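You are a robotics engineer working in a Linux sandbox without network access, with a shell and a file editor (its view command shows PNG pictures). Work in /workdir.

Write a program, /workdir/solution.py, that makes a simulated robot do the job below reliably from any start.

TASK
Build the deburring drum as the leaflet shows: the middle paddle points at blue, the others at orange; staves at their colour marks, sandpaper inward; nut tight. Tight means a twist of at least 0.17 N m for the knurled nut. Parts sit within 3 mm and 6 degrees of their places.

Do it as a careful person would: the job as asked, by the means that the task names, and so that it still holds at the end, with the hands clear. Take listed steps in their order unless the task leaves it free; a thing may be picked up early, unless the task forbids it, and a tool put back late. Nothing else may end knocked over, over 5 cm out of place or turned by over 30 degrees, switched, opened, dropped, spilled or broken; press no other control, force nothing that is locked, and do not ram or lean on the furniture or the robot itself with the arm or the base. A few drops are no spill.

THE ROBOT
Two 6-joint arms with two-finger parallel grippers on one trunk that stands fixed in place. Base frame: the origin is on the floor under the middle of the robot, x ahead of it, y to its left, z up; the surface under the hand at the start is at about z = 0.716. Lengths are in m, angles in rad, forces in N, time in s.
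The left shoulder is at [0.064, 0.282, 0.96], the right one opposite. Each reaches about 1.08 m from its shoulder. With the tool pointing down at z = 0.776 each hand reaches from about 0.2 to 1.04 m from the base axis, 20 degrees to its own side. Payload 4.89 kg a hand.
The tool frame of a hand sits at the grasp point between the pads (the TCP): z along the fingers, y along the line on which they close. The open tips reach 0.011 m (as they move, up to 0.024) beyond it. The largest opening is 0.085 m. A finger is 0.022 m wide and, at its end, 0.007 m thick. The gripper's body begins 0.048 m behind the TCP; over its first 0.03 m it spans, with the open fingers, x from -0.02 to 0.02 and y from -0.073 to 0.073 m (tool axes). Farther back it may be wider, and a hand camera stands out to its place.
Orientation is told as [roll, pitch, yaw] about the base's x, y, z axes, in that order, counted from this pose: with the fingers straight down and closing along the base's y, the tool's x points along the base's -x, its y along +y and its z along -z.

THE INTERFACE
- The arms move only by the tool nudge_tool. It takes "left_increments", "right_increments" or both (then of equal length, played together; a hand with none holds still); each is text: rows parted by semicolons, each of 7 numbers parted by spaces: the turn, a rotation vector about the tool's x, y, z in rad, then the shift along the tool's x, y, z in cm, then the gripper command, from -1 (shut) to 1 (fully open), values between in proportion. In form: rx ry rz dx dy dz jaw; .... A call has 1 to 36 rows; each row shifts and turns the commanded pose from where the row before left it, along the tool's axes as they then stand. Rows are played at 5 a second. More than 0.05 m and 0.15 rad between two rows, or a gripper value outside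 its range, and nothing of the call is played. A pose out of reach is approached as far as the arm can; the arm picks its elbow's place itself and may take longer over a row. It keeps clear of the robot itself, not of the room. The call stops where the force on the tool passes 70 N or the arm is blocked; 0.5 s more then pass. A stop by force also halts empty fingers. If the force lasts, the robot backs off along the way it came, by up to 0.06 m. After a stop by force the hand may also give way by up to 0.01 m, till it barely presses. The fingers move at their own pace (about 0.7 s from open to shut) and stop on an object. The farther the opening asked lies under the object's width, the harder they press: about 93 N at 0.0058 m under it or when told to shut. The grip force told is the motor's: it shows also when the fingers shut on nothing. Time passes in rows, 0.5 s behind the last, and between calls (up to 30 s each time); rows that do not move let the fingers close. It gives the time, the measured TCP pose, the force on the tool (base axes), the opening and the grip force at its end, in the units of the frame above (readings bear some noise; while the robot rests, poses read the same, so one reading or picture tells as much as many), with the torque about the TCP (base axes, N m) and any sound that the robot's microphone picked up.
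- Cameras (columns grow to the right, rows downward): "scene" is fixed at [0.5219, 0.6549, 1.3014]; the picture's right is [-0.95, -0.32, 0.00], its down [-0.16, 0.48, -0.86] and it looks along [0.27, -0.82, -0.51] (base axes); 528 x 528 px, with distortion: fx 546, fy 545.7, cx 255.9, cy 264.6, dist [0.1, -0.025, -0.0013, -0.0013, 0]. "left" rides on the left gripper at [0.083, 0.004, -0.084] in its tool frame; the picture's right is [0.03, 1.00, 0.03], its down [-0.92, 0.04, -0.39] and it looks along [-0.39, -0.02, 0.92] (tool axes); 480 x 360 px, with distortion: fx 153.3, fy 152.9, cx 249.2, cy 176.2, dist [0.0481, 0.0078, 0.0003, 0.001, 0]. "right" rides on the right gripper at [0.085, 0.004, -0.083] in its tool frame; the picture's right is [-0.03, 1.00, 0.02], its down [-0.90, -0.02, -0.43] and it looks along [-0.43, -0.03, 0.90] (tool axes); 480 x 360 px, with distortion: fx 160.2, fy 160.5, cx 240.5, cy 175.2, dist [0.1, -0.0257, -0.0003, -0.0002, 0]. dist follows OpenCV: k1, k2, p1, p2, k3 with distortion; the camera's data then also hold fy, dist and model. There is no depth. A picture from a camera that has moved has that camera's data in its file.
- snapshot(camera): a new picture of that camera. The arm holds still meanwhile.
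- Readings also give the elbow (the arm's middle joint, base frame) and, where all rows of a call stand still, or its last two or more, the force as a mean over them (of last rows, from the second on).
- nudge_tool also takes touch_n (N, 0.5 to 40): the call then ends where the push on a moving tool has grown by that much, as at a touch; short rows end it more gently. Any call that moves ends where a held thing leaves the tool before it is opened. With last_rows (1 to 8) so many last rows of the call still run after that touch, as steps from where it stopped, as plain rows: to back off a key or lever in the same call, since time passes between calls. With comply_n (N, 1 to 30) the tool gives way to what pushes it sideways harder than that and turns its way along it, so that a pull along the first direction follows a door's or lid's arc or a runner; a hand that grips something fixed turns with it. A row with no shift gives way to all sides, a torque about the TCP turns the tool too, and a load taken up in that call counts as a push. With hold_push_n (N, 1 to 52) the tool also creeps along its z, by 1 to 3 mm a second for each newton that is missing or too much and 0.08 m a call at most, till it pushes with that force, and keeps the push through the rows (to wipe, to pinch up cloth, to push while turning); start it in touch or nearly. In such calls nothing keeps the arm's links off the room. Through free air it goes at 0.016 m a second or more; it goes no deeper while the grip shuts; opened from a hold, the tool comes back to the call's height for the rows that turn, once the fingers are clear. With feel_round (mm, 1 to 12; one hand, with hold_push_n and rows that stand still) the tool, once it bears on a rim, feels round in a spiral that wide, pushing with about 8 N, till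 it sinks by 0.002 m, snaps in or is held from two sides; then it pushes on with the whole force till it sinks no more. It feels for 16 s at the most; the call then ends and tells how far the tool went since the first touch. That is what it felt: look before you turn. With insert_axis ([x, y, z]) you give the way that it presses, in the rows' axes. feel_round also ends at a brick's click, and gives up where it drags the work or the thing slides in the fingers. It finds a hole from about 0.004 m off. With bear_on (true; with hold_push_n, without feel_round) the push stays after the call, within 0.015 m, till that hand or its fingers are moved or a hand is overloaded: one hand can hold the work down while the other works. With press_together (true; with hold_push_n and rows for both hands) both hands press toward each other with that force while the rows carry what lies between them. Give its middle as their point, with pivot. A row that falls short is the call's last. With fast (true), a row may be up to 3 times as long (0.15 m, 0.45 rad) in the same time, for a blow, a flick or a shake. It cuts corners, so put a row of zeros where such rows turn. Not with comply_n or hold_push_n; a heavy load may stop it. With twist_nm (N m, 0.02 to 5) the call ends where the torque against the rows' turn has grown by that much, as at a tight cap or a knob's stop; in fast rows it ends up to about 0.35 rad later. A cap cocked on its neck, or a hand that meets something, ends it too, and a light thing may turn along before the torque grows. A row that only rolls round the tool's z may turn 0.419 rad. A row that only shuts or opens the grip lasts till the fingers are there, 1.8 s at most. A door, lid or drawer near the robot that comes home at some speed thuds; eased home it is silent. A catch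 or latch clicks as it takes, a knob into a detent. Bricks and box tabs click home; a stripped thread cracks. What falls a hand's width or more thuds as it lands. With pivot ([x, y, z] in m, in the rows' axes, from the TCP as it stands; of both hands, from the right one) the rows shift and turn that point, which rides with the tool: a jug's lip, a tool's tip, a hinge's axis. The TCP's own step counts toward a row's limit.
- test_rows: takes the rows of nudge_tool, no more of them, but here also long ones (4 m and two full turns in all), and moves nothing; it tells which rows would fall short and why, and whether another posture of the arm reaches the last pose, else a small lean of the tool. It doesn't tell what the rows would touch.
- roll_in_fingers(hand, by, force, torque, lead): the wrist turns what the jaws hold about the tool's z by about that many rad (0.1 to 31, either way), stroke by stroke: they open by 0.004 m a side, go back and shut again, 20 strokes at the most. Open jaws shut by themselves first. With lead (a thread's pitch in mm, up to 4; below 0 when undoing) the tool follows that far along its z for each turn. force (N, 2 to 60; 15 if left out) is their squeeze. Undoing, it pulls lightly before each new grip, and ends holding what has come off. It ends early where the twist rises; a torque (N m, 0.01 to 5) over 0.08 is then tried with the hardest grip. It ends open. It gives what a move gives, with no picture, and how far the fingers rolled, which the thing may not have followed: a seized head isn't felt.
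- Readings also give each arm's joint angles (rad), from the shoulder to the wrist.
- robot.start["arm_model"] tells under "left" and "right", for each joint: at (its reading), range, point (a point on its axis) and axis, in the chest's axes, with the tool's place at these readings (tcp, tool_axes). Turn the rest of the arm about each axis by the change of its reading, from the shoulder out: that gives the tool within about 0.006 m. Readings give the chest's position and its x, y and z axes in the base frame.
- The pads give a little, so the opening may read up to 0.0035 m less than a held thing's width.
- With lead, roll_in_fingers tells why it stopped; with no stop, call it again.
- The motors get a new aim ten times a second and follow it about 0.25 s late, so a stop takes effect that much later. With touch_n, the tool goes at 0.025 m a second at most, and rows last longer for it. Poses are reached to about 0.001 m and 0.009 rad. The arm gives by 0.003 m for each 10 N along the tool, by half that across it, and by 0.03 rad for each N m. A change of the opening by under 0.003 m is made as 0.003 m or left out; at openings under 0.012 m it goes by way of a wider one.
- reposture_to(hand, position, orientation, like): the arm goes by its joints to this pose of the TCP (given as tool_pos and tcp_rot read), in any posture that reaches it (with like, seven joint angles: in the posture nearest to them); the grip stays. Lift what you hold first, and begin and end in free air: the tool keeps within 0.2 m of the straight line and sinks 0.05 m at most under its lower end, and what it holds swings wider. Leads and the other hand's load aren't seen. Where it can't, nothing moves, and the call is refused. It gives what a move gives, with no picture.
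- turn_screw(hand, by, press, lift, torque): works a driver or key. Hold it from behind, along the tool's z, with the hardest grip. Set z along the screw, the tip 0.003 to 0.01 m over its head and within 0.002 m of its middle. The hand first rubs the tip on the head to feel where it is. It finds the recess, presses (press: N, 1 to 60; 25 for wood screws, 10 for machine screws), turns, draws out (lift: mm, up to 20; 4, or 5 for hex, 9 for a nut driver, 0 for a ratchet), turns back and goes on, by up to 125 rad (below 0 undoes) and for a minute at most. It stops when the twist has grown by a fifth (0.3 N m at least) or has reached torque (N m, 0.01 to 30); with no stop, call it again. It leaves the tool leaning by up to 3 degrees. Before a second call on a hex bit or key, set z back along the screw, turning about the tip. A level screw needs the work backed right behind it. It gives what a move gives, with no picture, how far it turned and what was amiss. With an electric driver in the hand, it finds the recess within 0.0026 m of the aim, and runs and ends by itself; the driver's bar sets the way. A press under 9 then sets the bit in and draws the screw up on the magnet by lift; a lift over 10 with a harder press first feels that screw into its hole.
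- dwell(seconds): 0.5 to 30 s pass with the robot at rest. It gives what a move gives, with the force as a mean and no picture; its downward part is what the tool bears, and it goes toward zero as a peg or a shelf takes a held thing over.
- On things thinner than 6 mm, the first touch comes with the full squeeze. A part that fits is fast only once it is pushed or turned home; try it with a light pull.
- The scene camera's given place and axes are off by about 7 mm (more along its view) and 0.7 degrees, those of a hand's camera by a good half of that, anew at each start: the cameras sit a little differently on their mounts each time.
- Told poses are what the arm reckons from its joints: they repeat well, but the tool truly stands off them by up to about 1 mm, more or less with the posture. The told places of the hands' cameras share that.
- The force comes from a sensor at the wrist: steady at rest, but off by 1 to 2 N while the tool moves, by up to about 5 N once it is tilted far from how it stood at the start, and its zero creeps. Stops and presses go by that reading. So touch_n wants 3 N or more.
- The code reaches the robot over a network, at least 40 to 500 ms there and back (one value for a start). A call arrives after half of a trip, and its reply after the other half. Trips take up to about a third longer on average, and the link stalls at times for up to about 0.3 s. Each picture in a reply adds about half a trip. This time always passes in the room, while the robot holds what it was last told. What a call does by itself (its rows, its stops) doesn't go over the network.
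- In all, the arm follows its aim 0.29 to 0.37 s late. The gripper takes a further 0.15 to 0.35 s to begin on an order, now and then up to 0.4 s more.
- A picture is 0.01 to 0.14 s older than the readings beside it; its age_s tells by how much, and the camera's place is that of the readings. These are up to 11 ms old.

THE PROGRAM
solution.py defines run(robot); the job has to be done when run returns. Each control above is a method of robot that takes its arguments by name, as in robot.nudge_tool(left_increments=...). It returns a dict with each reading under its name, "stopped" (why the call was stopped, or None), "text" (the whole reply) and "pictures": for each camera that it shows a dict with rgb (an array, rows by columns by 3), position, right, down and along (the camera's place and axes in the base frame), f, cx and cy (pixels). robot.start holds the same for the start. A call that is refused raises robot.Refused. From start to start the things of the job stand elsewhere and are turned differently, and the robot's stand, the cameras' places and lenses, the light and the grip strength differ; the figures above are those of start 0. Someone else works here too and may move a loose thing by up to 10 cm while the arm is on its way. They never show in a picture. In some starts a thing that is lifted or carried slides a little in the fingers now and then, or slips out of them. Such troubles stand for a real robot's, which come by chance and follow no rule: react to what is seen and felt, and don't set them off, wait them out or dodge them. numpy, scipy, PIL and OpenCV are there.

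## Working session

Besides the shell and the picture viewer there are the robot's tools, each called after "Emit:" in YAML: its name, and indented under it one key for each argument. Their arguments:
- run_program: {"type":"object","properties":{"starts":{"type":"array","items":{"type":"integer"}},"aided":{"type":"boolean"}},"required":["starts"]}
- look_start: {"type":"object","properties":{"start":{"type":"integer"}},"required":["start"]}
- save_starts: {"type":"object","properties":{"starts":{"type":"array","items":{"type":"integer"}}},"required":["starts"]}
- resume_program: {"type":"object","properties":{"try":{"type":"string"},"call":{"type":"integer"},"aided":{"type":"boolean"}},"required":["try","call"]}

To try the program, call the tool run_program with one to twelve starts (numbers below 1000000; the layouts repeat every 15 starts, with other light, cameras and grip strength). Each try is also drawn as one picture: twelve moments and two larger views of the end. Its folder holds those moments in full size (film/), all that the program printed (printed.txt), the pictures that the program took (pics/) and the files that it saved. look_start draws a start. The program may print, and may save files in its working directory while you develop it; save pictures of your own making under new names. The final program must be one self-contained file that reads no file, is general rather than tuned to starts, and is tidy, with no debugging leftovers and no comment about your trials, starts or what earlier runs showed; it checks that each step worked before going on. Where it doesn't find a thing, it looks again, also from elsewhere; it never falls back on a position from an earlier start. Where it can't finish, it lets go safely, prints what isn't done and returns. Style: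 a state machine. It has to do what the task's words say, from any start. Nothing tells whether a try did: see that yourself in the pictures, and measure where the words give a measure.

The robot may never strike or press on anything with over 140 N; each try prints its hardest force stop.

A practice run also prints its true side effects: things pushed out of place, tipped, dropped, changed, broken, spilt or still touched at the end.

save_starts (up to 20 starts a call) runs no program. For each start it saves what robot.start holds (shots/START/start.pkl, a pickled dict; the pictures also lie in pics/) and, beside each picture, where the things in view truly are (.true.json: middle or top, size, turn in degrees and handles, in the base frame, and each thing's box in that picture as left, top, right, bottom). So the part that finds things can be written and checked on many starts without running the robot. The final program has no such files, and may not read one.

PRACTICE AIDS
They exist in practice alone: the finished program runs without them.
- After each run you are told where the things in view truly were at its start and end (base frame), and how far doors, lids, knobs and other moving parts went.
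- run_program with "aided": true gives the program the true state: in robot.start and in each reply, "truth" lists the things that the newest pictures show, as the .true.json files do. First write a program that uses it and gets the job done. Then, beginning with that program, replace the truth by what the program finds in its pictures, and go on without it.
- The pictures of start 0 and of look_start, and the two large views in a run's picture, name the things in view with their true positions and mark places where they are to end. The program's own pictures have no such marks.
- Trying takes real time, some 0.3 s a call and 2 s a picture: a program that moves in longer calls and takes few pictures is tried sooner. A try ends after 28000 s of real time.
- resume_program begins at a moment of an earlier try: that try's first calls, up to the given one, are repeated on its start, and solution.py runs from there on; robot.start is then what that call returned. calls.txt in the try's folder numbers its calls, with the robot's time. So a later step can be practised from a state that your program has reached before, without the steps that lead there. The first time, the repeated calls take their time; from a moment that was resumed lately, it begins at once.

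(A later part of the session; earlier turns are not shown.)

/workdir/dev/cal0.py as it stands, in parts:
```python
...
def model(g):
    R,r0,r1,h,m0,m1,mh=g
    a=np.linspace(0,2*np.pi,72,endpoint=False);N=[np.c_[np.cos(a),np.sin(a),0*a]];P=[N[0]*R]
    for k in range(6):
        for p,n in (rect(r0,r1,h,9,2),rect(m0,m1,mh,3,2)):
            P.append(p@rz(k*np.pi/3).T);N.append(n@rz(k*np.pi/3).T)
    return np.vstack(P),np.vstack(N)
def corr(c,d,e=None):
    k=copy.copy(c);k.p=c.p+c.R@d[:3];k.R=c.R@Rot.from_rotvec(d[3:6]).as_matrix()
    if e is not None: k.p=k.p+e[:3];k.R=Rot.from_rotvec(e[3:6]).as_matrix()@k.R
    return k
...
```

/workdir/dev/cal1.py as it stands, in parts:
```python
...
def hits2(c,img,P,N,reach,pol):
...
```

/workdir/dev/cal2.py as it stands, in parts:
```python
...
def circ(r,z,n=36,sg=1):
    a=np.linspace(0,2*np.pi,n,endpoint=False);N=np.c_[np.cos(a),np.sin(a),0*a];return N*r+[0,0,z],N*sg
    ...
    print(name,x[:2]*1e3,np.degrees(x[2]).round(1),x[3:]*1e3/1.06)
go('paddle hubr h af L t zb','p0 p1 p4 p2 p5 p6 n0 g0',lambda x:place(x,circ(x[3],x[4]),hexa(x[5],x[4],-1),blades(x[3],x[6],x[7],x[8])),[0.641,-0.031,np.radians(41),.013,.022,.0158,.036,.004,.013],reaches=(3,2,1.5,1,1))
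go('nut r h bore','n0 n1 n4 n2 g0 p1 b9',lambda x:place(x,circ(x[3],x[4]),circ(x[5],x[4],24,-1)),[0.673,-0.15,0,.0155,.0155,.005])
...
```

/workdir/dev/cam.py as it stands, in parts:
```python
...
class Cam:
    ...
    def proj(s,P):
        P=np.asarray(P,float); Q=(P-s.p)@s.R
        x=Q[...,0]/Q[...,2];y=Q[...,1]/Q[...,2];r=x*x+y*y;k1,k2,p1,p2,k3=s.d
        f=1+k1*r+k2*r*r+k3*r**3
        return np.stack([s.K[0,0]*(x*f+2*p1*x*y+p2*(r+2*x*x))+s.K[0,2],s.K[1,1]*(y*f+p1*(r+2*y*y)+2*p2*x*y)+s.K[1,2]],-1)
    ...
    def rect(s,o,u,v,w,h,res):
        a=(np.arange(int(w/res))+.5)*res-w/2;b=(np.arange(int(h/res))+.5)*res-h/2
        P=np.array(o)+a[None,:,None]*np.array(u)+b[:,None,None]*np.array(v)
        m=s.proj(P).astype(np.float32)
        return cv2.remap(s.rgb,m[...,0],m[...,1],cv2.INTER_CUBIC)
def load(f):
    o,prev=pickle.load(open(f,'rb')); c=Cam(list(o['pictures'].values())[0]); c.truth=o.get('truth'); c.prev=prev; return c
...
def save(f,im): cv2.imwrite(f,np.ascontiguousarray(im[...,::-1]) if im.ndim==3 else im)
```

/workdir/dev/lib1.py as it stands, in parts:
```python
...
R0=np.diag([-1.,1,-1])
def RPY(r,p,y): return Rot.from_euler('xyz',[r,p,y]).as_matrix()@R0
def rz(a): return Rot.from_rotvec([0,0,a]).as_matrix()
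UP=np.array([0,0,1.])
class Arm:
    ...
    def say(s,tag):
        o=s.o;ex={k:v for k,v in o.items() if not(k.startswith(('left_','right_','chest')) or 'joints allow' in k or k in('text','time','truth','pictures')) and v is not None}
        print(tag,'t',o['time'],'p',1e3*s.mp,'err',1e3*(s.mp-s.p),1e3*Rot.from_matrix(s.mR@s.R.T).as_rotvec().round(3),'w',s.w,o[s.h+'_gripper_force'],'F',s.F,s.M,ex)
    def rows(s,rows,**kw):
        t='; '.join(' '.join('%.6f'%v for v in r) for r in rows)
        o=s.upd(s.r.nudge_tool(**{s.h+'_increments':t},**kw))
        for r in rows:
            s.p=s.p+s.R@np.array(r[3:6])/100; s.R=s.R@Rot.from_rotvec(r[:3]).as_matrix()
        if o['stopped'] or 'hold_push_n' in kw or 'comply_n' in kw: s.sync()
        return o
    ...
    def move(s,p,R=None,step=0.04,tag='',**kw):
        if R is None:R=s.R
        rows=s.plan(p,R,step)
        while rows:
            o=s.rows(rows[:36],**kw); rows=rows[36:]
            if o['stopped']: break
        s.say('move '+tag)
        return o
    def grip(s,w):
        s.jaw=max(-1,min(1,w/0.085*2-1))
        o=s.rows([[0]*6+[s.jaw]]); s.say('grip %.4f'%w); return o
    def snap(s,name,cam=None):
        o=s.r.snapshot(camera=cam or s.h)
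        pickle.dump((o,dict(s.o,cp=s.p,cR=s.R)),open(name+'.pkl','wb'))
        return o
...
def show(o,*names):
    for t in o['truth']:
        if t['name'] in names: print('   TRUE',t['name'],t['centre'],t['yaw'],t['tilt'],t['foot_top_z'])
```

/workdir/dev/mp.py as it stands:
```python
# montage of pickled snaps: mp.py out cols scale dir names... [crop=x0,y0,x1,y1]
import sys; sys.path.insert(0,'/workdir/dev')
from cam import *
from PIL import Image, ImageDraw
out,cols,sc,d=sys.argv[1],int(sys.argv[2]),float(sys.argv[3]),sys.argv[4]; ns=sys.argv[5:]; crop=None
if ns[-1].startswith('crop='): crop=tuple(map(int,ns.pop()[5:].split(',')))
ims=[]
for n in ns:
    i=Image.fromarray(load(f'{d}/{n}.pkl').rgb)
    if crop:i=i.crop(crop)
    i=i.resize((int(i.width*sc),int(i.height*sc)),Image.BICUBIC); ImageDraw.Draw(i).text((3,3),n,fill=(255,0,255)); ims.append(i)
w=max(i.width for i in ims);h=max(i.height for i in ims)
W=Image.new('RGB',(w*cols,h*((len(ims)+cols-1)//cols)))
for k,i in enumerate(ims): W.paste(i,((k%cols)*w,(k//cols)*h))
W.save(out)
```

```bash
cd /workdir
cat >> dev/lib1.py <<'E'
def tip(w): return np.sqrt(0.0575**2-(w/2-0.0055)**2)-0.033
def wrap(a,p=2*np.pi): return (a+p/2)%p-p/2
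E
cat > dev/e1.py <<'E'
def run(robot):
    A=Arm(robot,'right'); L=Arm(robot,'left'); s=1.06
    z0=0.7127; b=np.array([0.7879,-0.028,z0]); orange=np.radians(249)
    pads=[(0.6406,-0.0313,40.4),(0.608,-0.194,144),(0.590,-0.315,203)]
    for k,(x,y,a) in enumerate(pads):
        turn=wrap(orange+(k==1)*np.pi/3-np.radians(a),2*np.pi/3)
        g=0.013*s+tip(0.026)
        A.move([x,y,0.93],RPY(0,0,-turn/2));A.grip(0.045)
        A.move([x,y,z0+g+.02]);A.move([x,y,z0+g],touch_n=5,step=0.005);A.grip(0.018 if k else 0)
        A.move([x,y,0.93]);A.move([b[0],b[1],0.93],RPY(0,0,turn/2)); A.move(b+UP*(g+0.158*s)); show(A.snap('h%d'%k),'drum paddle','drum base')
        A.move(b+UP*(g+0.14*s),touch_n=5,step=0.004)
        A.move(b+UP*(g+0.12*s),touch_n=5,step=0.004)
        A.move(b+UP*(g+0.018*s),touch_n=5,step=0.005);show(A.snap('i%d'%k),'drum paddle','drum base')
        A.move(A.p+UP*.002)
        A.grip(0.04);A.move([b[0],b[1],0.93]);show(A.snap('k%d'%k),'drum paddle','drum base')
E
cat dev/lib1.py dev/e1.py > solution.py
```

```text
(no output)
```

Emit:
resume_program:
  try: "runs/006_start7"
  call: 52
  aided: true

```text
start 7: the program ran to its end; ended at 124 s after 51 calls; force stops 0; side effects: none; picture: runs/007_start7/film.png
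truly, at the start (base frame, m): drum base middle [0.788, -0.113, 0.794], turned 113.0 degrees; sanding stave middle [0.749, 0.127, 0.765], turned -105.0 degrees; sanding stave middle [0.768, 0.205, 0.765], turned -104.0 degrees; sanding stave middle [0.695, 0.14, 0.765], turned -104.0 degrees; sanding stave middle [0.715, 0.219, 0.765], turned 76.0 degrees; sanding stave middle [0.822, 0.192, 0.765], turned 76.0 degrees; sanding stave middle [0.802, 0.113, 0.765], turned 76.0 degrees; drum paddle middle [0.59, -0.315, 0.724], turned 113.0 degrees; drum paddle middle [0.641, -0.031, 0.724], turned -49.0 degrees; drum paddle middle [0.608, -0.194, 0.724], turned 54.0 degrees; drum end disc middle [0.788, -0.296, 0.727], turned -7.0 degrees; ball bearing middle [0.595, -0.135, 0.717], turned 106.0 degrees; drive pulley middle [0.619, 0.152, 0.721], turned -90.0 degrees; knurled nut middle [0.673, -0.15, 0.721], turned -12.0 degrees; thumb nut middle [0.666, 0.275, 0.721], turned -131.0 degrees; thumb nut middle [0.752, 0.287, 0.721], turned -94.0 degrees
truly, at the end (base frame, m): 
-314.7  769.9] err [ 0.5    0.3   -0.589] [3. 3. 1.] w 0.0448 0.0 F [-0.1 -0.9  1.5] [ 0.14 -0.02  0.01] {}
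move  t 106.3 p [ 590.8 -315.   749.8] err [ 0.8    0.    -0.689] [3. 3. 1.] w 0.0448 0.1 F [ 0.1 -1.   1.5] [0.14 0.03 0.01] {}
grip 0.0180 t 108.7 p [ 590.9 -315.   750. ] err [ 0.9    0.    -0.489] [3. 3. 1.] w 0.0266 54.0 F [ 0.  -1.1  1.4] [0.16 0.01 0.01] {}
move  t 110.6 p [ 590.8 -315.2  929.2] err [ 0.8 -0.2 -0.8] [3. 3. 1.] w 0.0266 53.5 F [ 0.1 -0.1 -0.2] [0.02 0.   0.  ] {}
move  t 113.2 p [787.5 -28.  929.2] err [-0.4 -0.  -0.8] [2. 3. 2.] w 0.0266 53.7 F [ 0.1 -0.4  0.4] [ 0.05  0.01 -0.01] {}
move  t 114.3 p [787.6 -28.  917.8] err [-0.3    0.    -0.169] [ 4.  2. -0.] w 0.0266 53.9 F [-0.1 -1.   1.2] [0.13 0.01 0.02] {}
move  t 116.2 p [787.  -28.1 911.9] err [0. 0. 0.] [0. 0. 0.] w 0.0266 53.7 F [-0.1 -0.9  0.5] [0.13 0.   0.01] {'stopped': "stopped in row 4 (right hand): the force on the tool changed by as much as was asked; the commanded pose now lies on the row's line, as far along as the tool got", 'stopped in row 4 (right hand)': "the force on the tool changed by as much as was asked; the commanded pose now lies on the row's line, as far along as the tool got"}
move  t 117.4 p [787.8 -28.  911.9] err [0. 0. 0.] [0. 0. 0.] w 0.0266 54.0 F [0.  0.1 0.9] [-0.03  0.02 -0.01] {'stopped': "stopped in row 3 (right hand): the force on the tool changed by as much as was asked; the commanded pose now lies on the row's line, as far along as the tool got", 'stopped in row 3 (right hand)': "the force on the tool changed by as much as was asked; the commanded pose now lies on the row's line, as far along as the tool got"}
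move  t 119.4 p [787.6 -28.2 893. ] err [0. 0. 0.] [0. 0. 0.] w 0.0266 53.7 F [-0.2 -1.3  1.4] [0.1  0.04 0.02] {'stopped': "stopped in row 6 (right hand): the force on the tool changed by as much as was asked; the commanded pose now lies on the row's line, as far along as the tool got", 'stopped in row 6 (right hand)': "the force on the tool changed by as much as was asked; the commanded pose now lies on the row's line, as far along as the tool got"}
move  t 120.8 p [787.9 -28.  895.7] err [0.3 0.2 0.7] [ 3. -1. -0.] w 0.0266 53.9 F [ 0.  -0.9  0.8] [0.13 0.01 0.01] {}
grip 0.0400 t 122.3 p [787.9 -28.  895.6] err [0.3 0.2 0.6] [ 2.  1. -0.] w 0.04 0.1 F [-0.2 -0.7  1.1] [ 0.11 -0.01  0.02] {'heard': 'thud'}
move  t 123.3 p [788.2 -28.  930. ] err [0.3 0.  0. ] [ 2.  1. -0.] w 0.04 0.0 F [ 0.2 -0.9  0.7] [0.11 0.03 0.  ] {}
```

```bash
cd /workdir; sed -i "s/if not(k.startswith(('left_','right_','chest'))/if not(k.startswith(('left_','right_','chest','stopped in'))/; s/^        print(tag,'t'/        ex={k:(v[:17]+v[30:75] if k=='stopped' and v.startswith('stopped in') else v) for k,v in ex.items()}\n        print(tag,'t'/" dev/lib1.py; sed "s/ (right hand).*//; s/err \[[^]]*\] \[[^]]*\]//" runs/007_start7/printed.txt | cut -c1-170 | grep -v "0.59, -0.315\|0.608, -0.194" | head -40; python3 dev/mp.py v/a.png 3 2 runs/007_start7 h0 i0 k0 h2 i2 k2 crop=120,100,360,320
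```

```text
move  t 56.7 p [640.7 -30.9 931. ]  w 0.0 39.4 F [ 0.7 -1.   0.7] [0.14 0.1  0.  ] {}
grip 0.0450 t 58.4 p [640.6 -30.7 930.7]  w 0.0451 0.1 F [ 0.4 -1.   1.1] [0.15 0.07 0.  ] {}
move  t 60.0 p [640.2 -30.9 771.1]  w 0.0451 0.1 F [0.8 0.5 0.1] [-0.08  0.11  0.  ] {}
move  t 61.6 p [640.4 -30.9 750.9]  w 0.0451 0.0 F [-0.1 -0.9  1.1] [ 0.13  0.   -0.01] {}
grip 0.0000 t 63.2 p [640.4 -30.9 751.1]  w 0.0274 55.0 F [ 0.2 -0.7  1.1] [ 0.09  0.05 -0.01] {}
move  t 65.1 p [640.4 -30.7 930.5]  w 0.0274 54.8 F [ 1.2 -0.4  0. ] [ 0.06  0.17 -0.02] {}
move  t 66.8 p [787.5 -28.1 930.5]  w 0.0274 55.0 F [0.3 0.  0.6] [-0.01  0.06 -0.01] {}
move  t 67.8 p [787.8 -28.2 918.4]  w 0.0274 54.7 F [0.2 0.1 1.2] [-0.02  0.04  0.  ] {}
   TRUE drum base [0.788, -0.028, 0.794] 159.0 0 [0.713, 0.876]
   TRUE drum paddle [0.789, -0.025, 0.891] -81.0 0 [0.88, 0.902]
move  t 69.7 p [787.5 -28.3 914.4]  w 0.0274 54.5 F [-0.3 -0.9  0.9] [ 0.12 -0.02  0.  ] {'stopped': "stopped in row 4
move  t 71.0 p [787.5 -28.3 914.4]  w 0.0274 54.6 F [-0.3 -0.5  0.7] [ 0.07 -0.04  0.  ] {'stopped': "stopped in row 3
move  t 72.2 p [787.5 -28.3 914.4]  w 0.0274 54.4 F [-0.7 -0.7  0.4] [ 0.1  -0.11  0.  ] {'stopped': "stopped in row 2
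   TRUE drum base [0.788, -0.028, 0.794] 159.0 0 [0.713, 0.876]
   TRUE drum paddle [0.789, -0.025, 0.887] -81.0 0 [0.876, 0.898]
move  t 73.6 p [787.8 -28.1 916.3]  w 0.0274 55.0 F [0.9 0.2 0.8] [-0.04  0.15  0.  ] {}
grip 0.0400 t 75.2 p [787.8 -28.2 916.3]  w 0.0396 0.1 F [0.7 0.1 1. ] [-0.02  0.12  0.  ] {'heard': 'thud'}
move  t 76.3 p [788.2 -27.3 929.1]  w 0.0396 0.1 F [0.2 0.  0.8] [ 0.01  0.05 -0.01] {}
   TRUE drum base [0.788, -0.028, 0.794] 159.0 0 [0.713, 0.876]
   TRUE drum paddle [0.688, -0.008, 0.725] -131.0 167 [0.704, 0.746]
move  t 78.9 p [ 608.6 -193.8  930.5]  w 0.0396 0.1 F [ 0.1 -0.8  0.3] [ 0.11  0.02 -0.01] {}
grip 0.0450 t 80.3 p [ 608.4 -193.7  930.4]  w 0.0448 0.1 F [ 0.5 -0.4  0.9] [ 0.05  0.07 -0.01] {}
move  t 81.9 p [ 608.  -194.1  771.4]  w 0.0448 0.1 F [-0.4  0.1  0.9] [-0.01 -0.02 -0.02] {}
move  t 83.5 p [ 608.4 -193.8  751.1]  w 0.0448 0.1 F [ 0.3 -0.9  0.8] [0.13 0.06 0.01] {}
grip 0.0180 t 85.2 p [ 608.4 -193.8  751.2]  w 0.0278 45.1 F [ 0.4 -0.9  1.2] [0.09 0.08 0.02] {}
move  t 87.0 p [ 608.4 -193.3  930.7]  w 0.0278 44.8 F [ 0.9 -0.5  1.2] [ 0.06  0.13 -0.02] {}
move  t 89.3 p [788.2 -27.6 929.9]  w 0.0278 45.3 F [0.  0.2 0.3] [-0.03  0.01 -0.01] {}
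move  t 90.3 p [788.8 -28.1 917.9]  w 0.0278 44.5 F [-0.3 -0.1  0.4] [ 0.   -0.02  0.  ] {}
   TRUE drum base [0.788, -0.028, 0.794] 159.0 0 [0.713, 0.876]
   TRUE drum paddle [0.688, -0.008, 0.725] -131.0 167 [0.704, 0.746]
   TRUE drum paddle [0.788, -0.027, 0.89] 99.0 0 [0.879, 0.902]
move  t 92.0 p [789.1 -28.  914.2]  w 0.0278 45.1 F [ 0.  -0.8  0.8] [0.1  0.03 0.01] {'stopped': "stopped in row 3
move  t 93.3 p [788.6 -27.9 914.2]  w 0.0278 45.1 F [ 0.2 -0.6  1.1] [ 0.08  0.07 -0.01] {'stopped': "stopped in row 3
move  t 94.6 p [788.6 -27.9 914.2]  w 0.0278 44.6 F [-0.3  0.4  1.2] [-0.05 -0.03  0.  ] {'stopped': "stopped in row 2
   TRUE drum base [0.788, -0.028, 0.794] 159.0 0 [0.713, 0.876]
   TRUE drum paddle [0.688, -0.008, 0.725] -131.0 167 [0.704, 0.746]
   TRUE drum paddle [0.788, -0.026, 0.887] 99.0 1 [0.875, 0.899]
move  t 96.0 p [788.8 -27.9 915.9]  w 0.0278 44.8 F [ 0.4 -0.1  0.9] [ 0.02  0.07 -0.01] {}
grip 0.0400 t 97.6 p [788.7 -27.9 915.9]  w 0.04 0.1 F [0.2 0.1 0.8] [-0.01  0.05 -0.01] {}
move  t 98.7 p [787.5 -27.8 929.9]  w 0.04 0.0 F [ 0.6 -0.6  0. ] [0.09 0.09 0.01] {}
```

View /workdir/v/a.png

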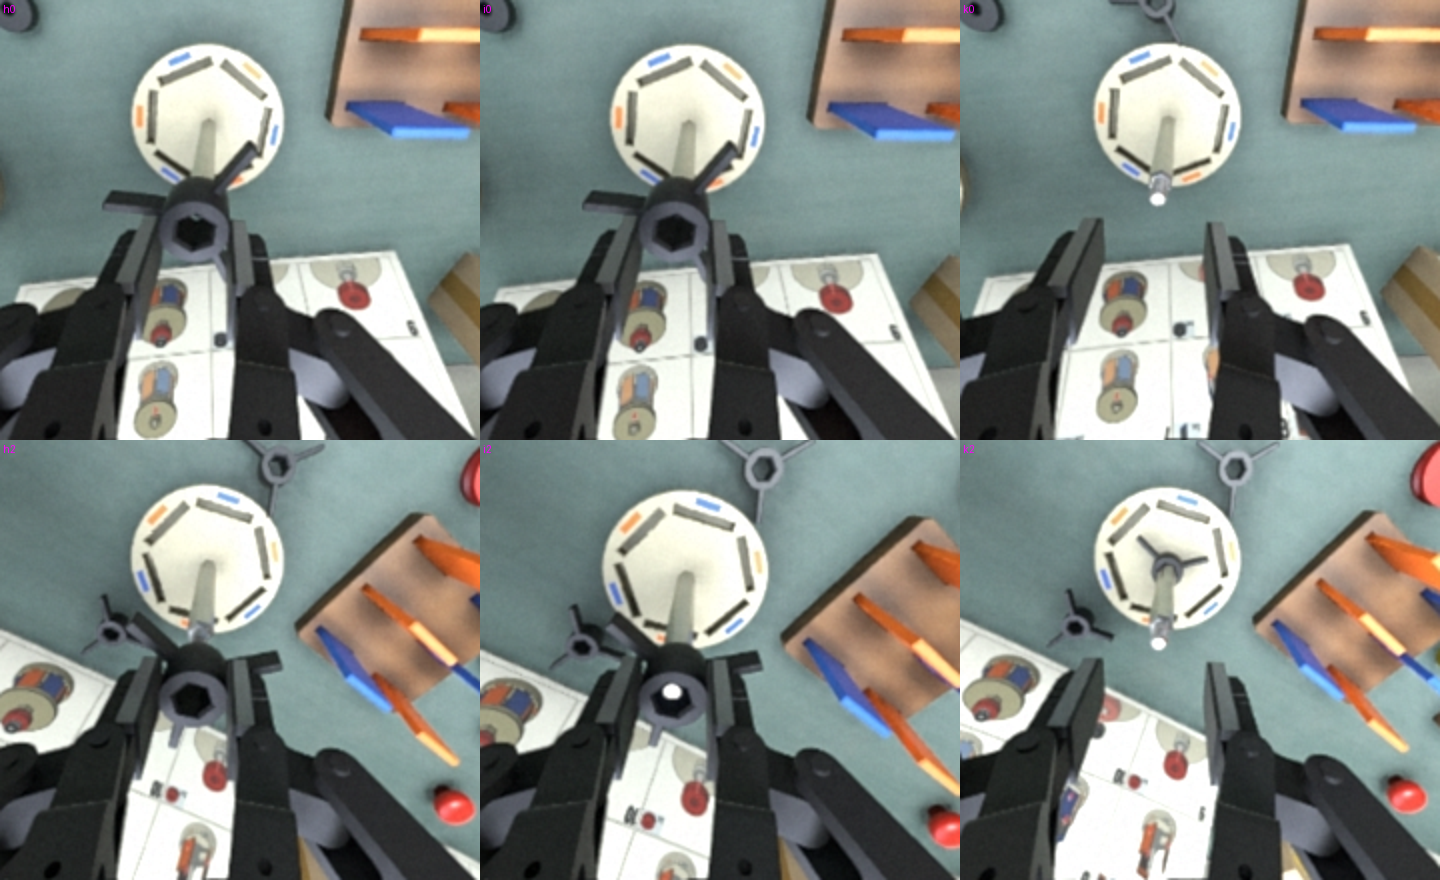

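```bash
cd /workdir/dev; export OMP_NUM_THREADS=1 OPENBLAS_NUM_THREADS=1; sed -n '1,/^def go/p' cal2.py | head -n -1 > shapes.py; cat > j2.py <<'E'
from shapes import *
from lib1 import RPY
g=np.array([64.78,44.25,52.7,23.8,55.8,61.65,9.81])/1e3
P,N=model(g);ims=[]
for nm in 'h0 i0 h1 i1 h2 i2 k0 k2'.split():
    c0=load(f'../runs/007_start7/{nm}.pkl');c=corr(c0,m);x=np.array([.788,-.028,.7338,np.radians(249),.4,0,0])
    def W(x): 
        R=Rot.from_rotvec([x[5],x[6],0]).as_matrix()@rz(x[3]);return P@R.T+x[:3],N@R.T
    for reach in(3,2,1.5,1):
        q,n,ok=hits2(c,c.rgb.min(2).astype(np.float32),*W(x),reach,True)
        x=least_squares(lambda x:np.r_[(((c.proj(W(x)[0])-q)*n).sum(1)+x[4])[ok],x[5:]*1e3],x,loss='cauchy',f_scale=.3,x_scale='jac').x
    o=c0.prev;p=np.array(o['right_tool_pos']);R=RPY(*o['right_tcp_rot']);print(nm,x[:3]*1e3,np.degrees(x[3]),p,o['right_tcp_rot'])
    im=cv2.resize(c.rgb[170:266,168:264],None,fx=5,fy=5,interpolation=cv2.INTER_CUBIC);im=(255*(im/255)**.6).astype(np.uint8)
    def dr(Q,col):
        for u in c.proj(Q): cv2.circle(im,tuple(np.int32((u-[168,170]+.5)*5)),1,col,-1)
    dr(circ(.0042,0,12)[0]+[x[0],x[1],.876],(255,0,0))
    dr(circ(.013,0)[0]+p+[0,0,-0.0159],(0,255,0))
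    w=o['right_grip_width']
    for sg in(1,-1): dr(np.array([[.011,sg*w/2,z] for z in np.linspace(-.0135,.024,12)])@R.T+p,(255,255,0))
    ims.append(im)
save('../v/a.png',np.vstack([np.hstack(ims[:4]),np.hstack(ims[4:])]))
E
python3 j2.py
```

```text
h0 [787.372 -28.151 734.417] 249.06377670371202 [ 0.788 -0.028  0.918] [0.002, 0.0, -0.277]
i0 [787.313 -28.311 733.908] 249.00296987935238 [ 0.787 -0.028  0.914] [0.002, 0.0, -0.277]
h1 [787.636 -28.458 734.195] 249.05383683281943 [ 0.789 -0.028  0.918] [-0.003, 0.005, 0.391]
i1 [787.356 -28.472 734.321] 249.00295753171108 [ 0.789 -0.028  0.914] [-0.003, 0.005, 0.391]
h2 [787.707 -28.151 734.445] 248.9690741005161 [ 0.788 -0.028  0.918] [0.004, 0.0, 0.401]
i2 [790.38  -27.935 733.98 ] 249.05782869071786 [ 0.788 -0.028  0.893] [0.002, 0.002, 0.401]
k0 [787.613 -28.339 734.128] 249.07841269815273 [ 0.788 -0.027  0.929] [0.002, 0.0, -0.277]
k2 [790.499 -27.776 734.724] 249.09210096034883 [ 0.788 -0.028  0.93 ] [0.004, 0.002, 0.401]
```

View /workdir/v/a.png

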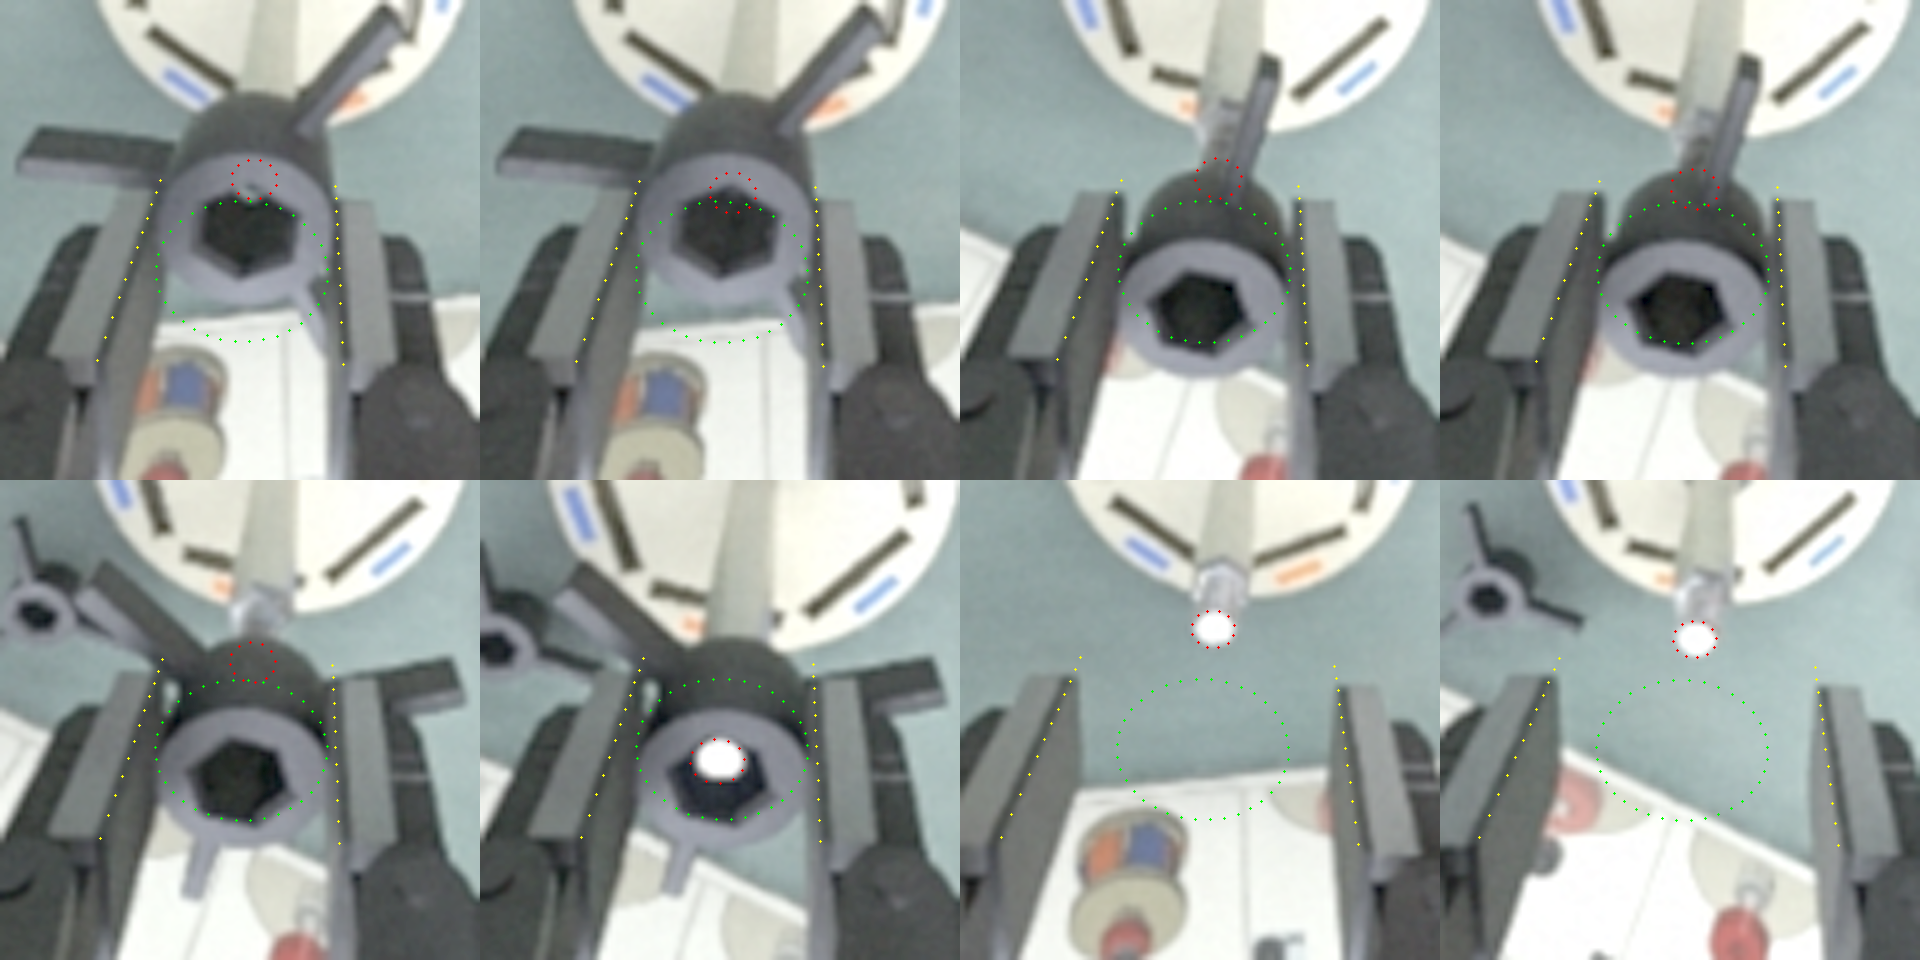

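```bash
cd /workdir/dev; export OMP_NUM_THREADS=1 OPENBLAS_NUM_THREADS=1; grep -v "^go('[nbd]\|^go('pul" cal2.py | sed 's/\[0.641,-0.031,/[0.641-.0064,-0.031-.0056,/' > t.py; python3 t.py; cd ..; cat > dev/e1.py <<'E'
def run(robot):
    A=Arm(robot,'right'); L=Arm(robot,'left'); s=1.06
    z0=0.7127; b=np.array([0.7879,-0.028,z0]); orange=np.radians(249)
    pads=[(0.641,-0.031,41),(0.608,-0.194,144),(0.590,-0.315,203)]
    for k,(x,y,a) in enumerate(pads):
        x-=.0085*np.cos(np.radians(a));y-=.0085*np.sin(np.radians(a))
        turn=wrap(orange+(k==1)*np.pi/3-np.radians(a),2*np.pi/3)
        g=0.013*s+tip(0.026)
        A.move([x,y,0.93],RPY(0,0,-turn/2));A.grip(0.045)
        A.move([x,y,z0+g+.02]);A.move([x,y,z0+g],touch_n=5,step=0.005);A.grip(0.018 if k else 0)
        A.move([x,y,0.93]);A.move([b[0],b[1],0.93],RPY(0,0,turn/2)); A.move(b+UP*(g+0.158*s)); show(A.snap('h%d'%k),'drum paddle','drum base')
        A.move(b+UP*(g+0.14*s),touch_n=5,step=0.004,tag='IN')
        A.move(b+UP*(g+0.12*s),touch_n=5,step=0.004,tag='IN')
        A.move(b+UP*(g+0.018*s),touch_n=5,step=0.005,tag='IN');show(A.snap('i%d'%k),'drum paddle','drum base')
        A.move(A.p+UP*.002)
        A.grip(0.04);A.move([b[0],b[1],0.93]);show(A.snap('k%d'%k),'drum paddle','drum base')
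    A.move([0.5,-0.55,1.0],RPY(0,0,0))
    print('\n'*1500)
E
cat dev/lib1.py dev/e1.py > solution.py; sed -i "s/print('\\\\n'\*1500)/print(' '*3000)/" solution.py
```

```text
rms 0.8812664091501398 bias [-0.  0.  0. -0. -0. -0.  0.  0.]
paddle hubr h af L t zb [635.06  -36.325] 40.5 [12.425 20.244 14.993 34.844  2.644  9.731]
```

Emit:
resume_program:
  try: "runs/006_start7"
  call: 52
  aided: true

```text
start 7: the program ran to its end; ended at 139 s after 52 calls; force stops 0; side effects: none; picture: runs/008_start7/film.png
truly, at the start (base frame, m): drum base middle [0.788, -0.113, 0.794], turned 113.0 degrees; sanding stave middle [0.749, 0.127, 0.765], turned -105.0 degrees; sanding stave middle [0.768, 0.205, 0.765], turned -104.0 degrees; sanding stave middle [0.695, 0.14, 0.765], turned -104.0 degrees; sanding stave middle [0.715, 0.219, 0.765], turned 76.0 degrees; sanding stave middle [0.822, 0.192, 0.765], turned 76.0 degrees; sanding stave middle [0.802, 0.113, 0.765], turned 76.0 degrees; drum paddle middle [0.59, -0.315, 0.724], turned 113.0 degrees; drum paddle middle [0.641, -0.031, 0.724], turned -49.0 degrees; drum paddle middle [0.608, -0.194, 0.724], turned 54.0 degrees; drum end disc middle [0.788, -0.296, 0.727], turned -7.0 degrees; ball bearing middle [0.595, -0.135, 0.717], turned 106.0 degrees; drive pulley middle [0.619, 0.152, 0.721], turned -90.0 degrees; knurled nut middle [0.673, -0.15, 0.721], turned -12.0 degrees; thumb nut middle [0.666, 0.275, 0.721], turned -131.0 degrees; thumb nut middle [0.752, 0.287, 0.721], turned -94.0 degrees
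truly, at the end (base frame, m): drum base middle [0.787, -0.029, 0.794], turned 159.0 degrees; sanding stave middle [0.749, 0.127, 0.765], turned -105.0 degrees; sanding stave middle [0.768, 0.205, 0.765], turned -104.0 degrees; sanding stave middle [0.695, 0.14, 0.765], turned -104.0 degrees; sanding stave middle [0.715, 0.219, 0.765], turned 76.0 degrees; sanding stave middle [0.822, 0.192, 0.765], turned 76.0 degrees; sanding stave middle [0.802, 0.113, 0.765], turned 76.0 degrees; drum paddle middle [0.783, -0.036, 0.789], turned 158.0 degrees; drum paddle middle [0.795, -0.027, 0.745], turned -83.0 degrees; drum paddle middle [0.779, -0.031, 0.767], turned 105.0 degrees; drum end disc middle [0.788, -0.296, 0.727], turned -7.0 degrees; ball bearing middle [0.595, -0.135, 0.717], turned 106.0 degrees; drive pulley middle [0.619, 0.152, 0.721], turned -90.0 degrees; knurled nut middle [0.673, -0.15, 0.721], turned -12.0 degrees; blue plug middle [0.536, -0.47, 0.717], turned -9.0 degrees; red plug middle [0.584, -0.398, 0.717], turned -10.0 degrees
```

```bash
cd /workdir; sed "s/err \[[^]]*\] \[[^]]*\]//" runs/008_start7/printed.txt | cut -c1-170 | grep "IN\|grip 0.04\|TRUE.*\[0.7"
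```

```text
grip 0.0450 t 58.4 p [634.3 -35.7 930.4]  w 0.0451 0.2 F [ 0.5 -0.8  0.9] [0.11 0.06 0.  ] {}
   TRUE drum base [0.788, -0.028, 0.794] 159.0 0 [0.713, 0.876]
   TRUE drum paddle [0.59, -0.315, 0.724] 113.0 0 [0.713, 0.735]
   TRUE drum paddle [0.796, -0.026, 0.891] -81.0 0 [0.88, 0.902]
   TRUE drum paddle [0.608, -0.194, 0.724] 54.0 0 [0.713, 0.735]
move IN t 70.2 p [787.5 -27.3 899.8]  w 0.0274 54.6 F [ 0.1 -0.3  0.3] [0.03 0.03 0.01] {}
move IN t 72.3 p [787.7 -27.5 878.6]  w 0.0274 55.0 F [-0.5 -0.2  1.2] [ 0.04 -0.06 -0.01] {}
move IN t 75.6 p [787.8 -27.6 827.5]  w 0.0274 54.9 F [ 1.2 -0.3  1.1] [0.06 0.14 0.01] {'stopped': 'stopped in row 13: the force on the tool changed by as much as'}
   TRUE drum base [0.788, -0.028, 0.794] 159.0 0 [0.713, 0.876]
   TRUE drum paddle [0.59, -0.315, 0.724] 113.0 0 [0.713, 0.735]
   TRUE drum paddle [0.797, -0.026, 0.8] -81.0 0 [0.789, 0.811]
   TRUE drum paddle [0.608, -0.194, 0.724] 54.0 0 [0.713, 0.735]
grip 0.0400 t 78.4 p [787.9 -27.5 829.6]  w 0.0396 0.2 F [ 0.  -0.7  1.4] [0.09 0.   0.  ] {}
   TRUE drum base [0.788, -0.028, 0.794] 159.0 0 [0.713, 0.876]
   TRUE drum paddle [0.59, -0.315, 0.724] 113.0 0 [0.713, 0.735]
   TRUE drum paddle [0.796, -0.027, 0.745] -83.0 0 [0.734, 0.756]
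   TRUE drum paddle [0.608, -0.194, 0.724] 54.0 0 [0.713, 0.735]
grip 0.0450 t 84.7 p [ 615.8 -198.2  930. ]  w 0.0448 0.0 F [0.3 0.  0.6] [-0.02  0.06  0.  ] {}
   TRUE drum base [0.788, -0.028, 0.794] 159.0 0 [0.713, 0.876]
   TRUE drum paddle [0.59, -0.315, 0.724] 113.0 0 [0.713, 0.735]
   TRUE drum paddle [0.796, -0.027, 0.745] -83.0 0 [0.734, 0.756]
   TRUE drum paddle [0.779, -0.03, 0.891] 98.0 0 [0.88, 0.902]
move IN t 97.9 p [787.9 -28.5 899. ]  w 0.0278 44.8 F [-0.1 -0.2  0.2] [0.04 0.   0.  ] {}
move IN t 100.0 p [787.9 -28.5 878. ]  w 0.0278 44.9 F [-0.6 -0.7  1.2] [ 0.09 -0.08  0.02] {}
move IN t 103.2 p [787.7 -28.3 827.5]  w 0.0278 45.1 F [-0.7 -1.1  1. ] [0.15 0.   0.01] {'stopped': 'stopped in row 13: the force on the tool changed by as much as'}
   TRUE drum base [0.789, -0.028, 0.794] 159.0 0 [0.713, 0.876]
   TRUE drum paddle [0.59, -0.315, 0.724] 113.0 0 [0.713, 0.735]
   TRUE drum paddle [0.797, -0.027, 0.745] -83.0 0 [0.734, 0.756]
   TRUE drum paddle [0.78, -0.03, 0.801] 98.0 0 [0.79, 0.812]
grip 0.0400 t 106.1 p [788.  -28.4 829.5]  w 0.04 0.1 F [ 0.6 -0.8  0.5] [0.11 0.11 0.  ] {}
   TRUE drum base [0.789, -0.028, 0.794] 159.0 0 [0.713, 0.876]
   TRUE drum paddle [0.59, -0.315, 0.724] 113.0 0 [0.713, 0.735]
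   TRUE drum paddle [0.797, -0.027, 0.745] -83.0 0 [0.734, 0.756]
   TRUE drum paddle [0.781, -0.03, 0.767] 105.0 0 [0.756, 0.778]
grip 0.0450 t 111.9 p [ 598.5 -312.   929.9]  w 0.0448 0.1 F [-0.1 -0.7  0. ] [0.09 0.   0.01] {}
   TRUE drum base [0.789, -0.028, 0.794] 159.0 0 [0.713, 0.876]
   TRUE drum paddle [0.783, -0.036, 0.891] 159.0 0 [0.88, 0.903]
   TRUE drum paddle [0.797, -0.027, 0.745] -83.0 0 [0.734, 0.756]
   TRUE drum paddle [0.781, -0.03, 0.767] 105.0 0 [0.756, 0.778]
move IN t 125.2 p [787.8 -28.  898.7]  w 0.0266 54.6 F [-0.2 -0.4  1.5] [0.05 0.   0.02] {}
move IN t 127.2 p [787.6 -28.2 877.5]  w 0.0266 53.7 F [ 0.2 -0.4  0.4] [0.04 0.04 0.01] {}
move IN t 130.5 p [788.2 -27.9 827.5]  w 0.0266 54.5 F [0.7 0.  1.5] [0.05 0.14 0.01] {'stopped': 'stopped in row 13: the force on the tool changed by as much as'}
   TRUE drum base [0.787, -0.029, 0.794] 159.0 0 [0.713, 0.876]
   TRUE drum paddle [0.783, -0.037, 0.801] 159.0 0 [0.789, 0.812]
   TRUE drum paddle [0.795, -0.027, 0.745] -83.0 0 [0.734, 0.756]
   TRUE drum paddle [0.779, -0.031, 0.767] 105.0 0 [0.756, 0.778]
grip 0.0400 t 133.4 p [788.3 -28.  829.4]  w 0.04 0.1 F [ 0.5 -0.4  0.8] [0.06 0.08 0.  ] {}
   TRUE drum base [0.787, -0.029, 0.794] 159.0 0 [0.713, 0.876]
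   TRUE drum paddle [0.783, -0.036, 0.789] 158.0 0 [0.778, 0.801]
   TRUE drum paddle [0.795, -0.027, 0.745] -83.0 0 [0.734, 0.756]
   TRUE drum paddle [0.779, -0.031, 0.767] 105.0 0 [0.756, 0.778]
```

```bash
cd /workdir
cd dev; python3 - <<'E'
from cam import *
ims=[]
for n in ('h0','h3','h4'):
    c=load(f'../runs/005_start7/{n}.pkl');print(c.p)
    im=c.rect([.6,-.1,1.14],[-1,0,0],[0,0,-1],.26,.36,.0005*.9999).copy();im=(255*(im/255)**.55).astype(np.uint8)
    for x in range(-120,121,20): cv2.line(im,(260+2*x,0),(260+2*x,720),(255,0,0) if x==0 else (255,255,0),1)
    for z in range(-40,321,20): cv2.line(im,(0,640-2*z),(520,640-2*z),(255,0,0) if z%100==0 else (255,255,0),1)
    ims.append(im)
save('../v/a.png',np.hstack(ims))
E
```

```text
[0.5269 0.2231 1.0925]
[0.5267 0.2227 1.0925]
[0.5267 0.2226 1.0925]
```

View /workdir/v/a.png

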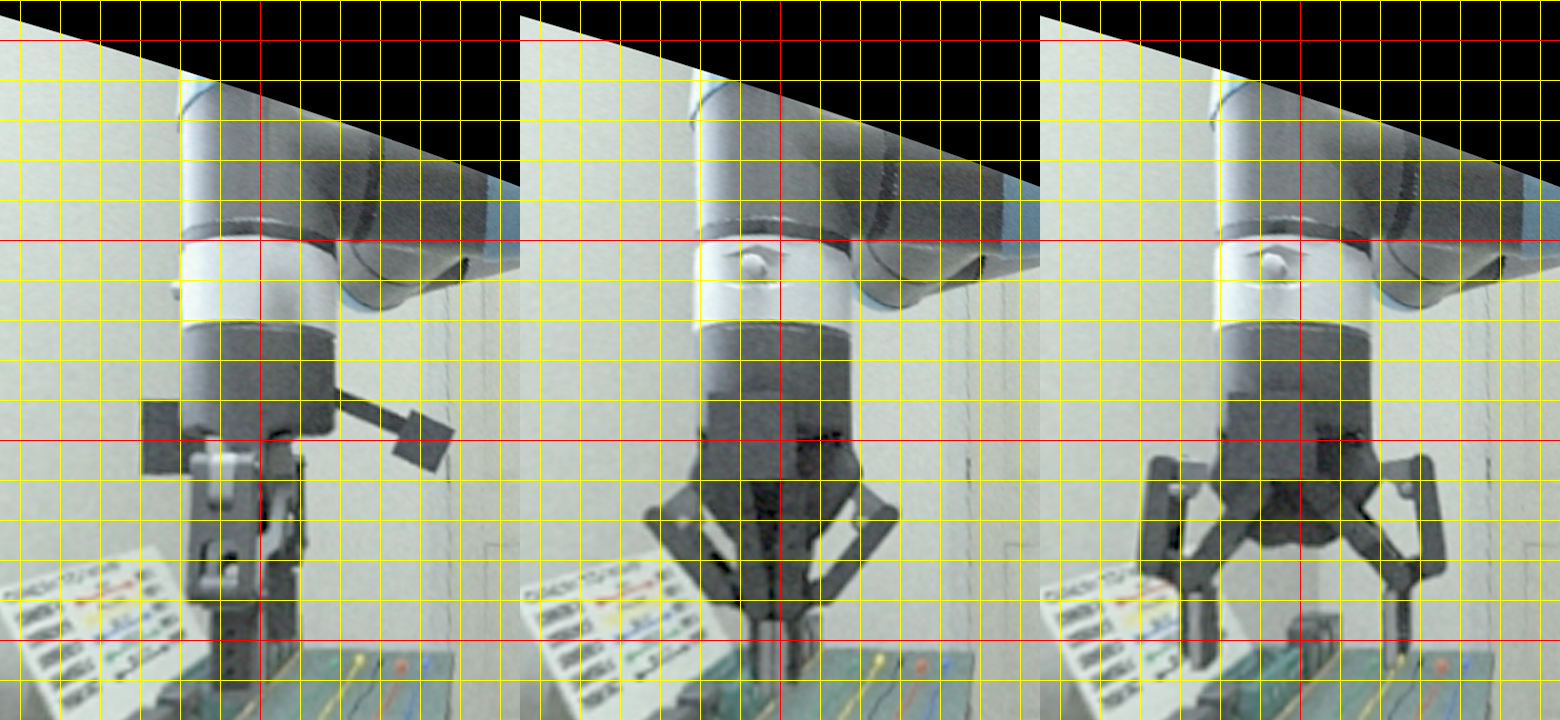

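```bash
cd /workdir
cat >> dev/lib1.py <<'E'
def ang(R):
    r,p,y=Rot.from_matrix(R@R0).as_euler('xyz');return y,p
def go(A,p,psi,th,tag=''):
    y,t=ang(A.R); y=getattr(A,'psi',y)+wrap(y-getattr(A,'psi',y)); A.psi=psi
    n=int(max(1,np.ceil(np.hypot(psi-y,th-t)/0.14),np.ceil(np.linalg.norm(p-A.p)/.045)));rows=[];pc=A.p;Rc=A.R
    for k in range(1,n+1):
        f=k/n;R=RPY(0,t+f*(th-t),y+f*(psi-y));q=A.p+f*(p-A.p)
        rows.append([*Rot.from_matrix(Rc.T@R).as_rotvec(),*(100*Rc.T@(q-pc)),A.jaw]);pc=q;Rc=R
    while rows: A.rows(rows[:36]);rows=rows[36:]
    A.say('go '+tag)
def dirv(a): return np.array([np.cos(a),np.sin(a),0])
E
cat > dev/e1.py <<'E'
def run(robot):
    A=Arm(robot,'right'); L=Arm(robot,'left'); s=1.06
    z0=0.7127; b=np.array([0.7872,-0.0288,z0]); D=np.radians
    st=[(0.695,0.140,-104,129),(0.749,0.127,-105,249),(0.822,0.192,76,9),(0.802,0.113,76,69),(0.715,0.219,76,189),(0.768,0.205,-104,309)]
    L.grip(0.02)
    for k,(x,y,a,sl) in enumerate(st):
        # outward normal = yaw+90
        best=None
        for sg in (1,-1):
            for th in (D(25),D(-25)):
                p1=D(a+90+sg*90);p2=D(sl+sg*90)
                p1=-0.2+wrap(p1+0.2);p2=-0.4+wrap(p2+0.4)
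                w=b+0.0485*dirv(D(sl))+0.242*np.sin(th)*dirv(p2)
                c=np.linalg.norm(w[:2]-[.06,.42])+(abs(p1+.2)>2.8)+(abs(p2+.4)>2.8)+0.001*(th>0 if k%2 else th<0)
                if best is None or c<best[0]:best=(c,p1,p2,th)
        c,p1,p2,th=best;print('PLAN',best)
        def pose(c,psi):
            R=RPY(0,th,psi)
            return c+UP*(0.088*s-0.013)+np.sign(th)*0.003*dirv(psi)-R[:,2]*tip(0.006)
        g=pose(np.array([x,y,z0+.005*s]),p1)
        go(L,g+UP*.12,p1,th);L.move(g+UP*.03);L.move(g,touch_n=5,step=.005,tag='IN');L.grip(0.0);L.snap('g%d'%k)
        L.move(g+UP*.03,step=.01);L.move(g+UP*.17)
        t=pose(b+0.0485*dirv(D(sl))+UP*.021,p2)
        go(L,t+UP*.155,p2,th);L.move(t+UP*.09);L.move(t+UP*.004,touch_n=5,step=.005);L.snap('h%d'%k)
        L.move(t-UP*.02,touch_n=5,step=.004,tag='IN');print('DEPTH',(t-L.mp)*1e3)
        L.grip(0.014);L.move(t+UP*.10);L.grip(0.02);o=L.snap('k%d'%k)
    show(o,'sanding stave','drum base','drum paddle')
    go(L,np.array([0.55,0.2,0.95]),0,0);L.move([0.6,0.0,0.80],RPY(-1.3,0,0))
    d=np.array([.7881,-.2961,z0]);A.grip(0.05)
    go(A,d+UP*.1,D(-7),0);A.move(d+UP*(.015+.024),step=.02);A.grip(0.0);A.move(d+UP*.2);A.move([0.55,-0.13,0.9],RPY(1.0,0,0));L.snap('u')
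    A.move(d+UP*.2,RPY(0,0,D(-7)));L.move([0.55,0.2,0.95],RPY(0,0,0));L.move([0.5,0.5,1.0])
    print(' '*3000)
E
cat dev/lib1.py dev/e1.py > solution.py; tail -2 runs/008_start7/calls.txt
```

```text
103 135.1 s snapshot
104 139.2 s nudge_tool
```

Emit:
resume_program:
  try: "runs/008_start7"
  call: 104
  aided: true

```text
start 7: the program ran to its end; ended at 346 s after 109 calls; force stops 1, the hardest at 70 N; side effects: drum lid is still touched; picture: runs/009_start7/film.png
truly, at the start (base frame, m): drum base middle [0.788, -0.113, 0.794], turned 113.0 degrees; sanding stave middle [0.749, 0.127, 0.765], turned -105.0 degrees; sanding stave middle [0.768, 0.205, 0.765], turned -104.0 degrees; sanding stave middle [0.695, 0.14, 0.765], turned -104.0 degrees; sanding stave middle [0.715, 0.219, 0.765], turned 76.0 degrees; sanding stave middle [0.822, 0.192, 0.765], turned 76.0 degrees; sanding stave middle [0.802, 0.113, 0.765], turned 76.0 degrees; drum paddle middle [0.59, -0.315, 0.724], turned 113.0 degrees; drum paddle middle [0.641, -0.031, 0.724], turned -49.0 degrees; drum paddle middle [0.608, -0.194, 0.724], turned 54.0 degrees; drum end disc middle [0.788, -0.296, 0.727], turned -7.0 degrees; ball bearing middle [0.595, -0.135, 0.717], turned 106.0 degrees; drive pulley middle [0.619, 0.152, 0.721], turned -90.0 degrees; knurled nut middle [0.673, -0.15, 0.721], turned -12.0 degrees; thumb nut middle [0.666, 0.275, 0.721], turned -131.0 degrees; thumb nut middle [0.752, 0.287, 0.721], turned -94.0 degrees
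truly, at the end (base frame, m): drum base middle [0.788, -0.029, 0.794], turned 158.0 degrees; sanding stave middle [0.77, -0.074, 0.765], turned 159.0 degrees; sanding stave middle [0.912, -0.052, 0.716], turned 14.0 degrees; sanding stave middle [0.758, 0.01, 0.765], turned 39.0 degrees; sanding stave middle [0.687, 0.016, 0.716], turned -12.0 degrees; sanding stave middle [0.83, 0.178, 0.737], turned 171.0 degrees; sanding stave middle [0.798, 0.108, 0.765], turned 76.0 degrees; drum paddle middle [0.784, -0.036, 0.789], turned 158.0 degrees; drum paddle middle [0.796, -0.028, 0.745], turned -84.0 degrees; drum paddle middle [0.78, -0.031, 0.767], turned 104.0 degrees; drum end disc middle [0.788, -0.296, 0.888], turned -7.0 degrees; ball bearing middle [0.595, -0.135, 0.717], turned 106.0 degrees; drive pulley middle [0.619, 0.152, 0.721], turned -90.0 degrees; knurled nut middle [0.673, -0.15, 0.721], turned -12.0 degrees; green plug middle [0.751, -0.41, 0.717], turned 8.0 degrees; stock box middle [0.967, -0.397, 0.744], turned -115.0 degrees
```

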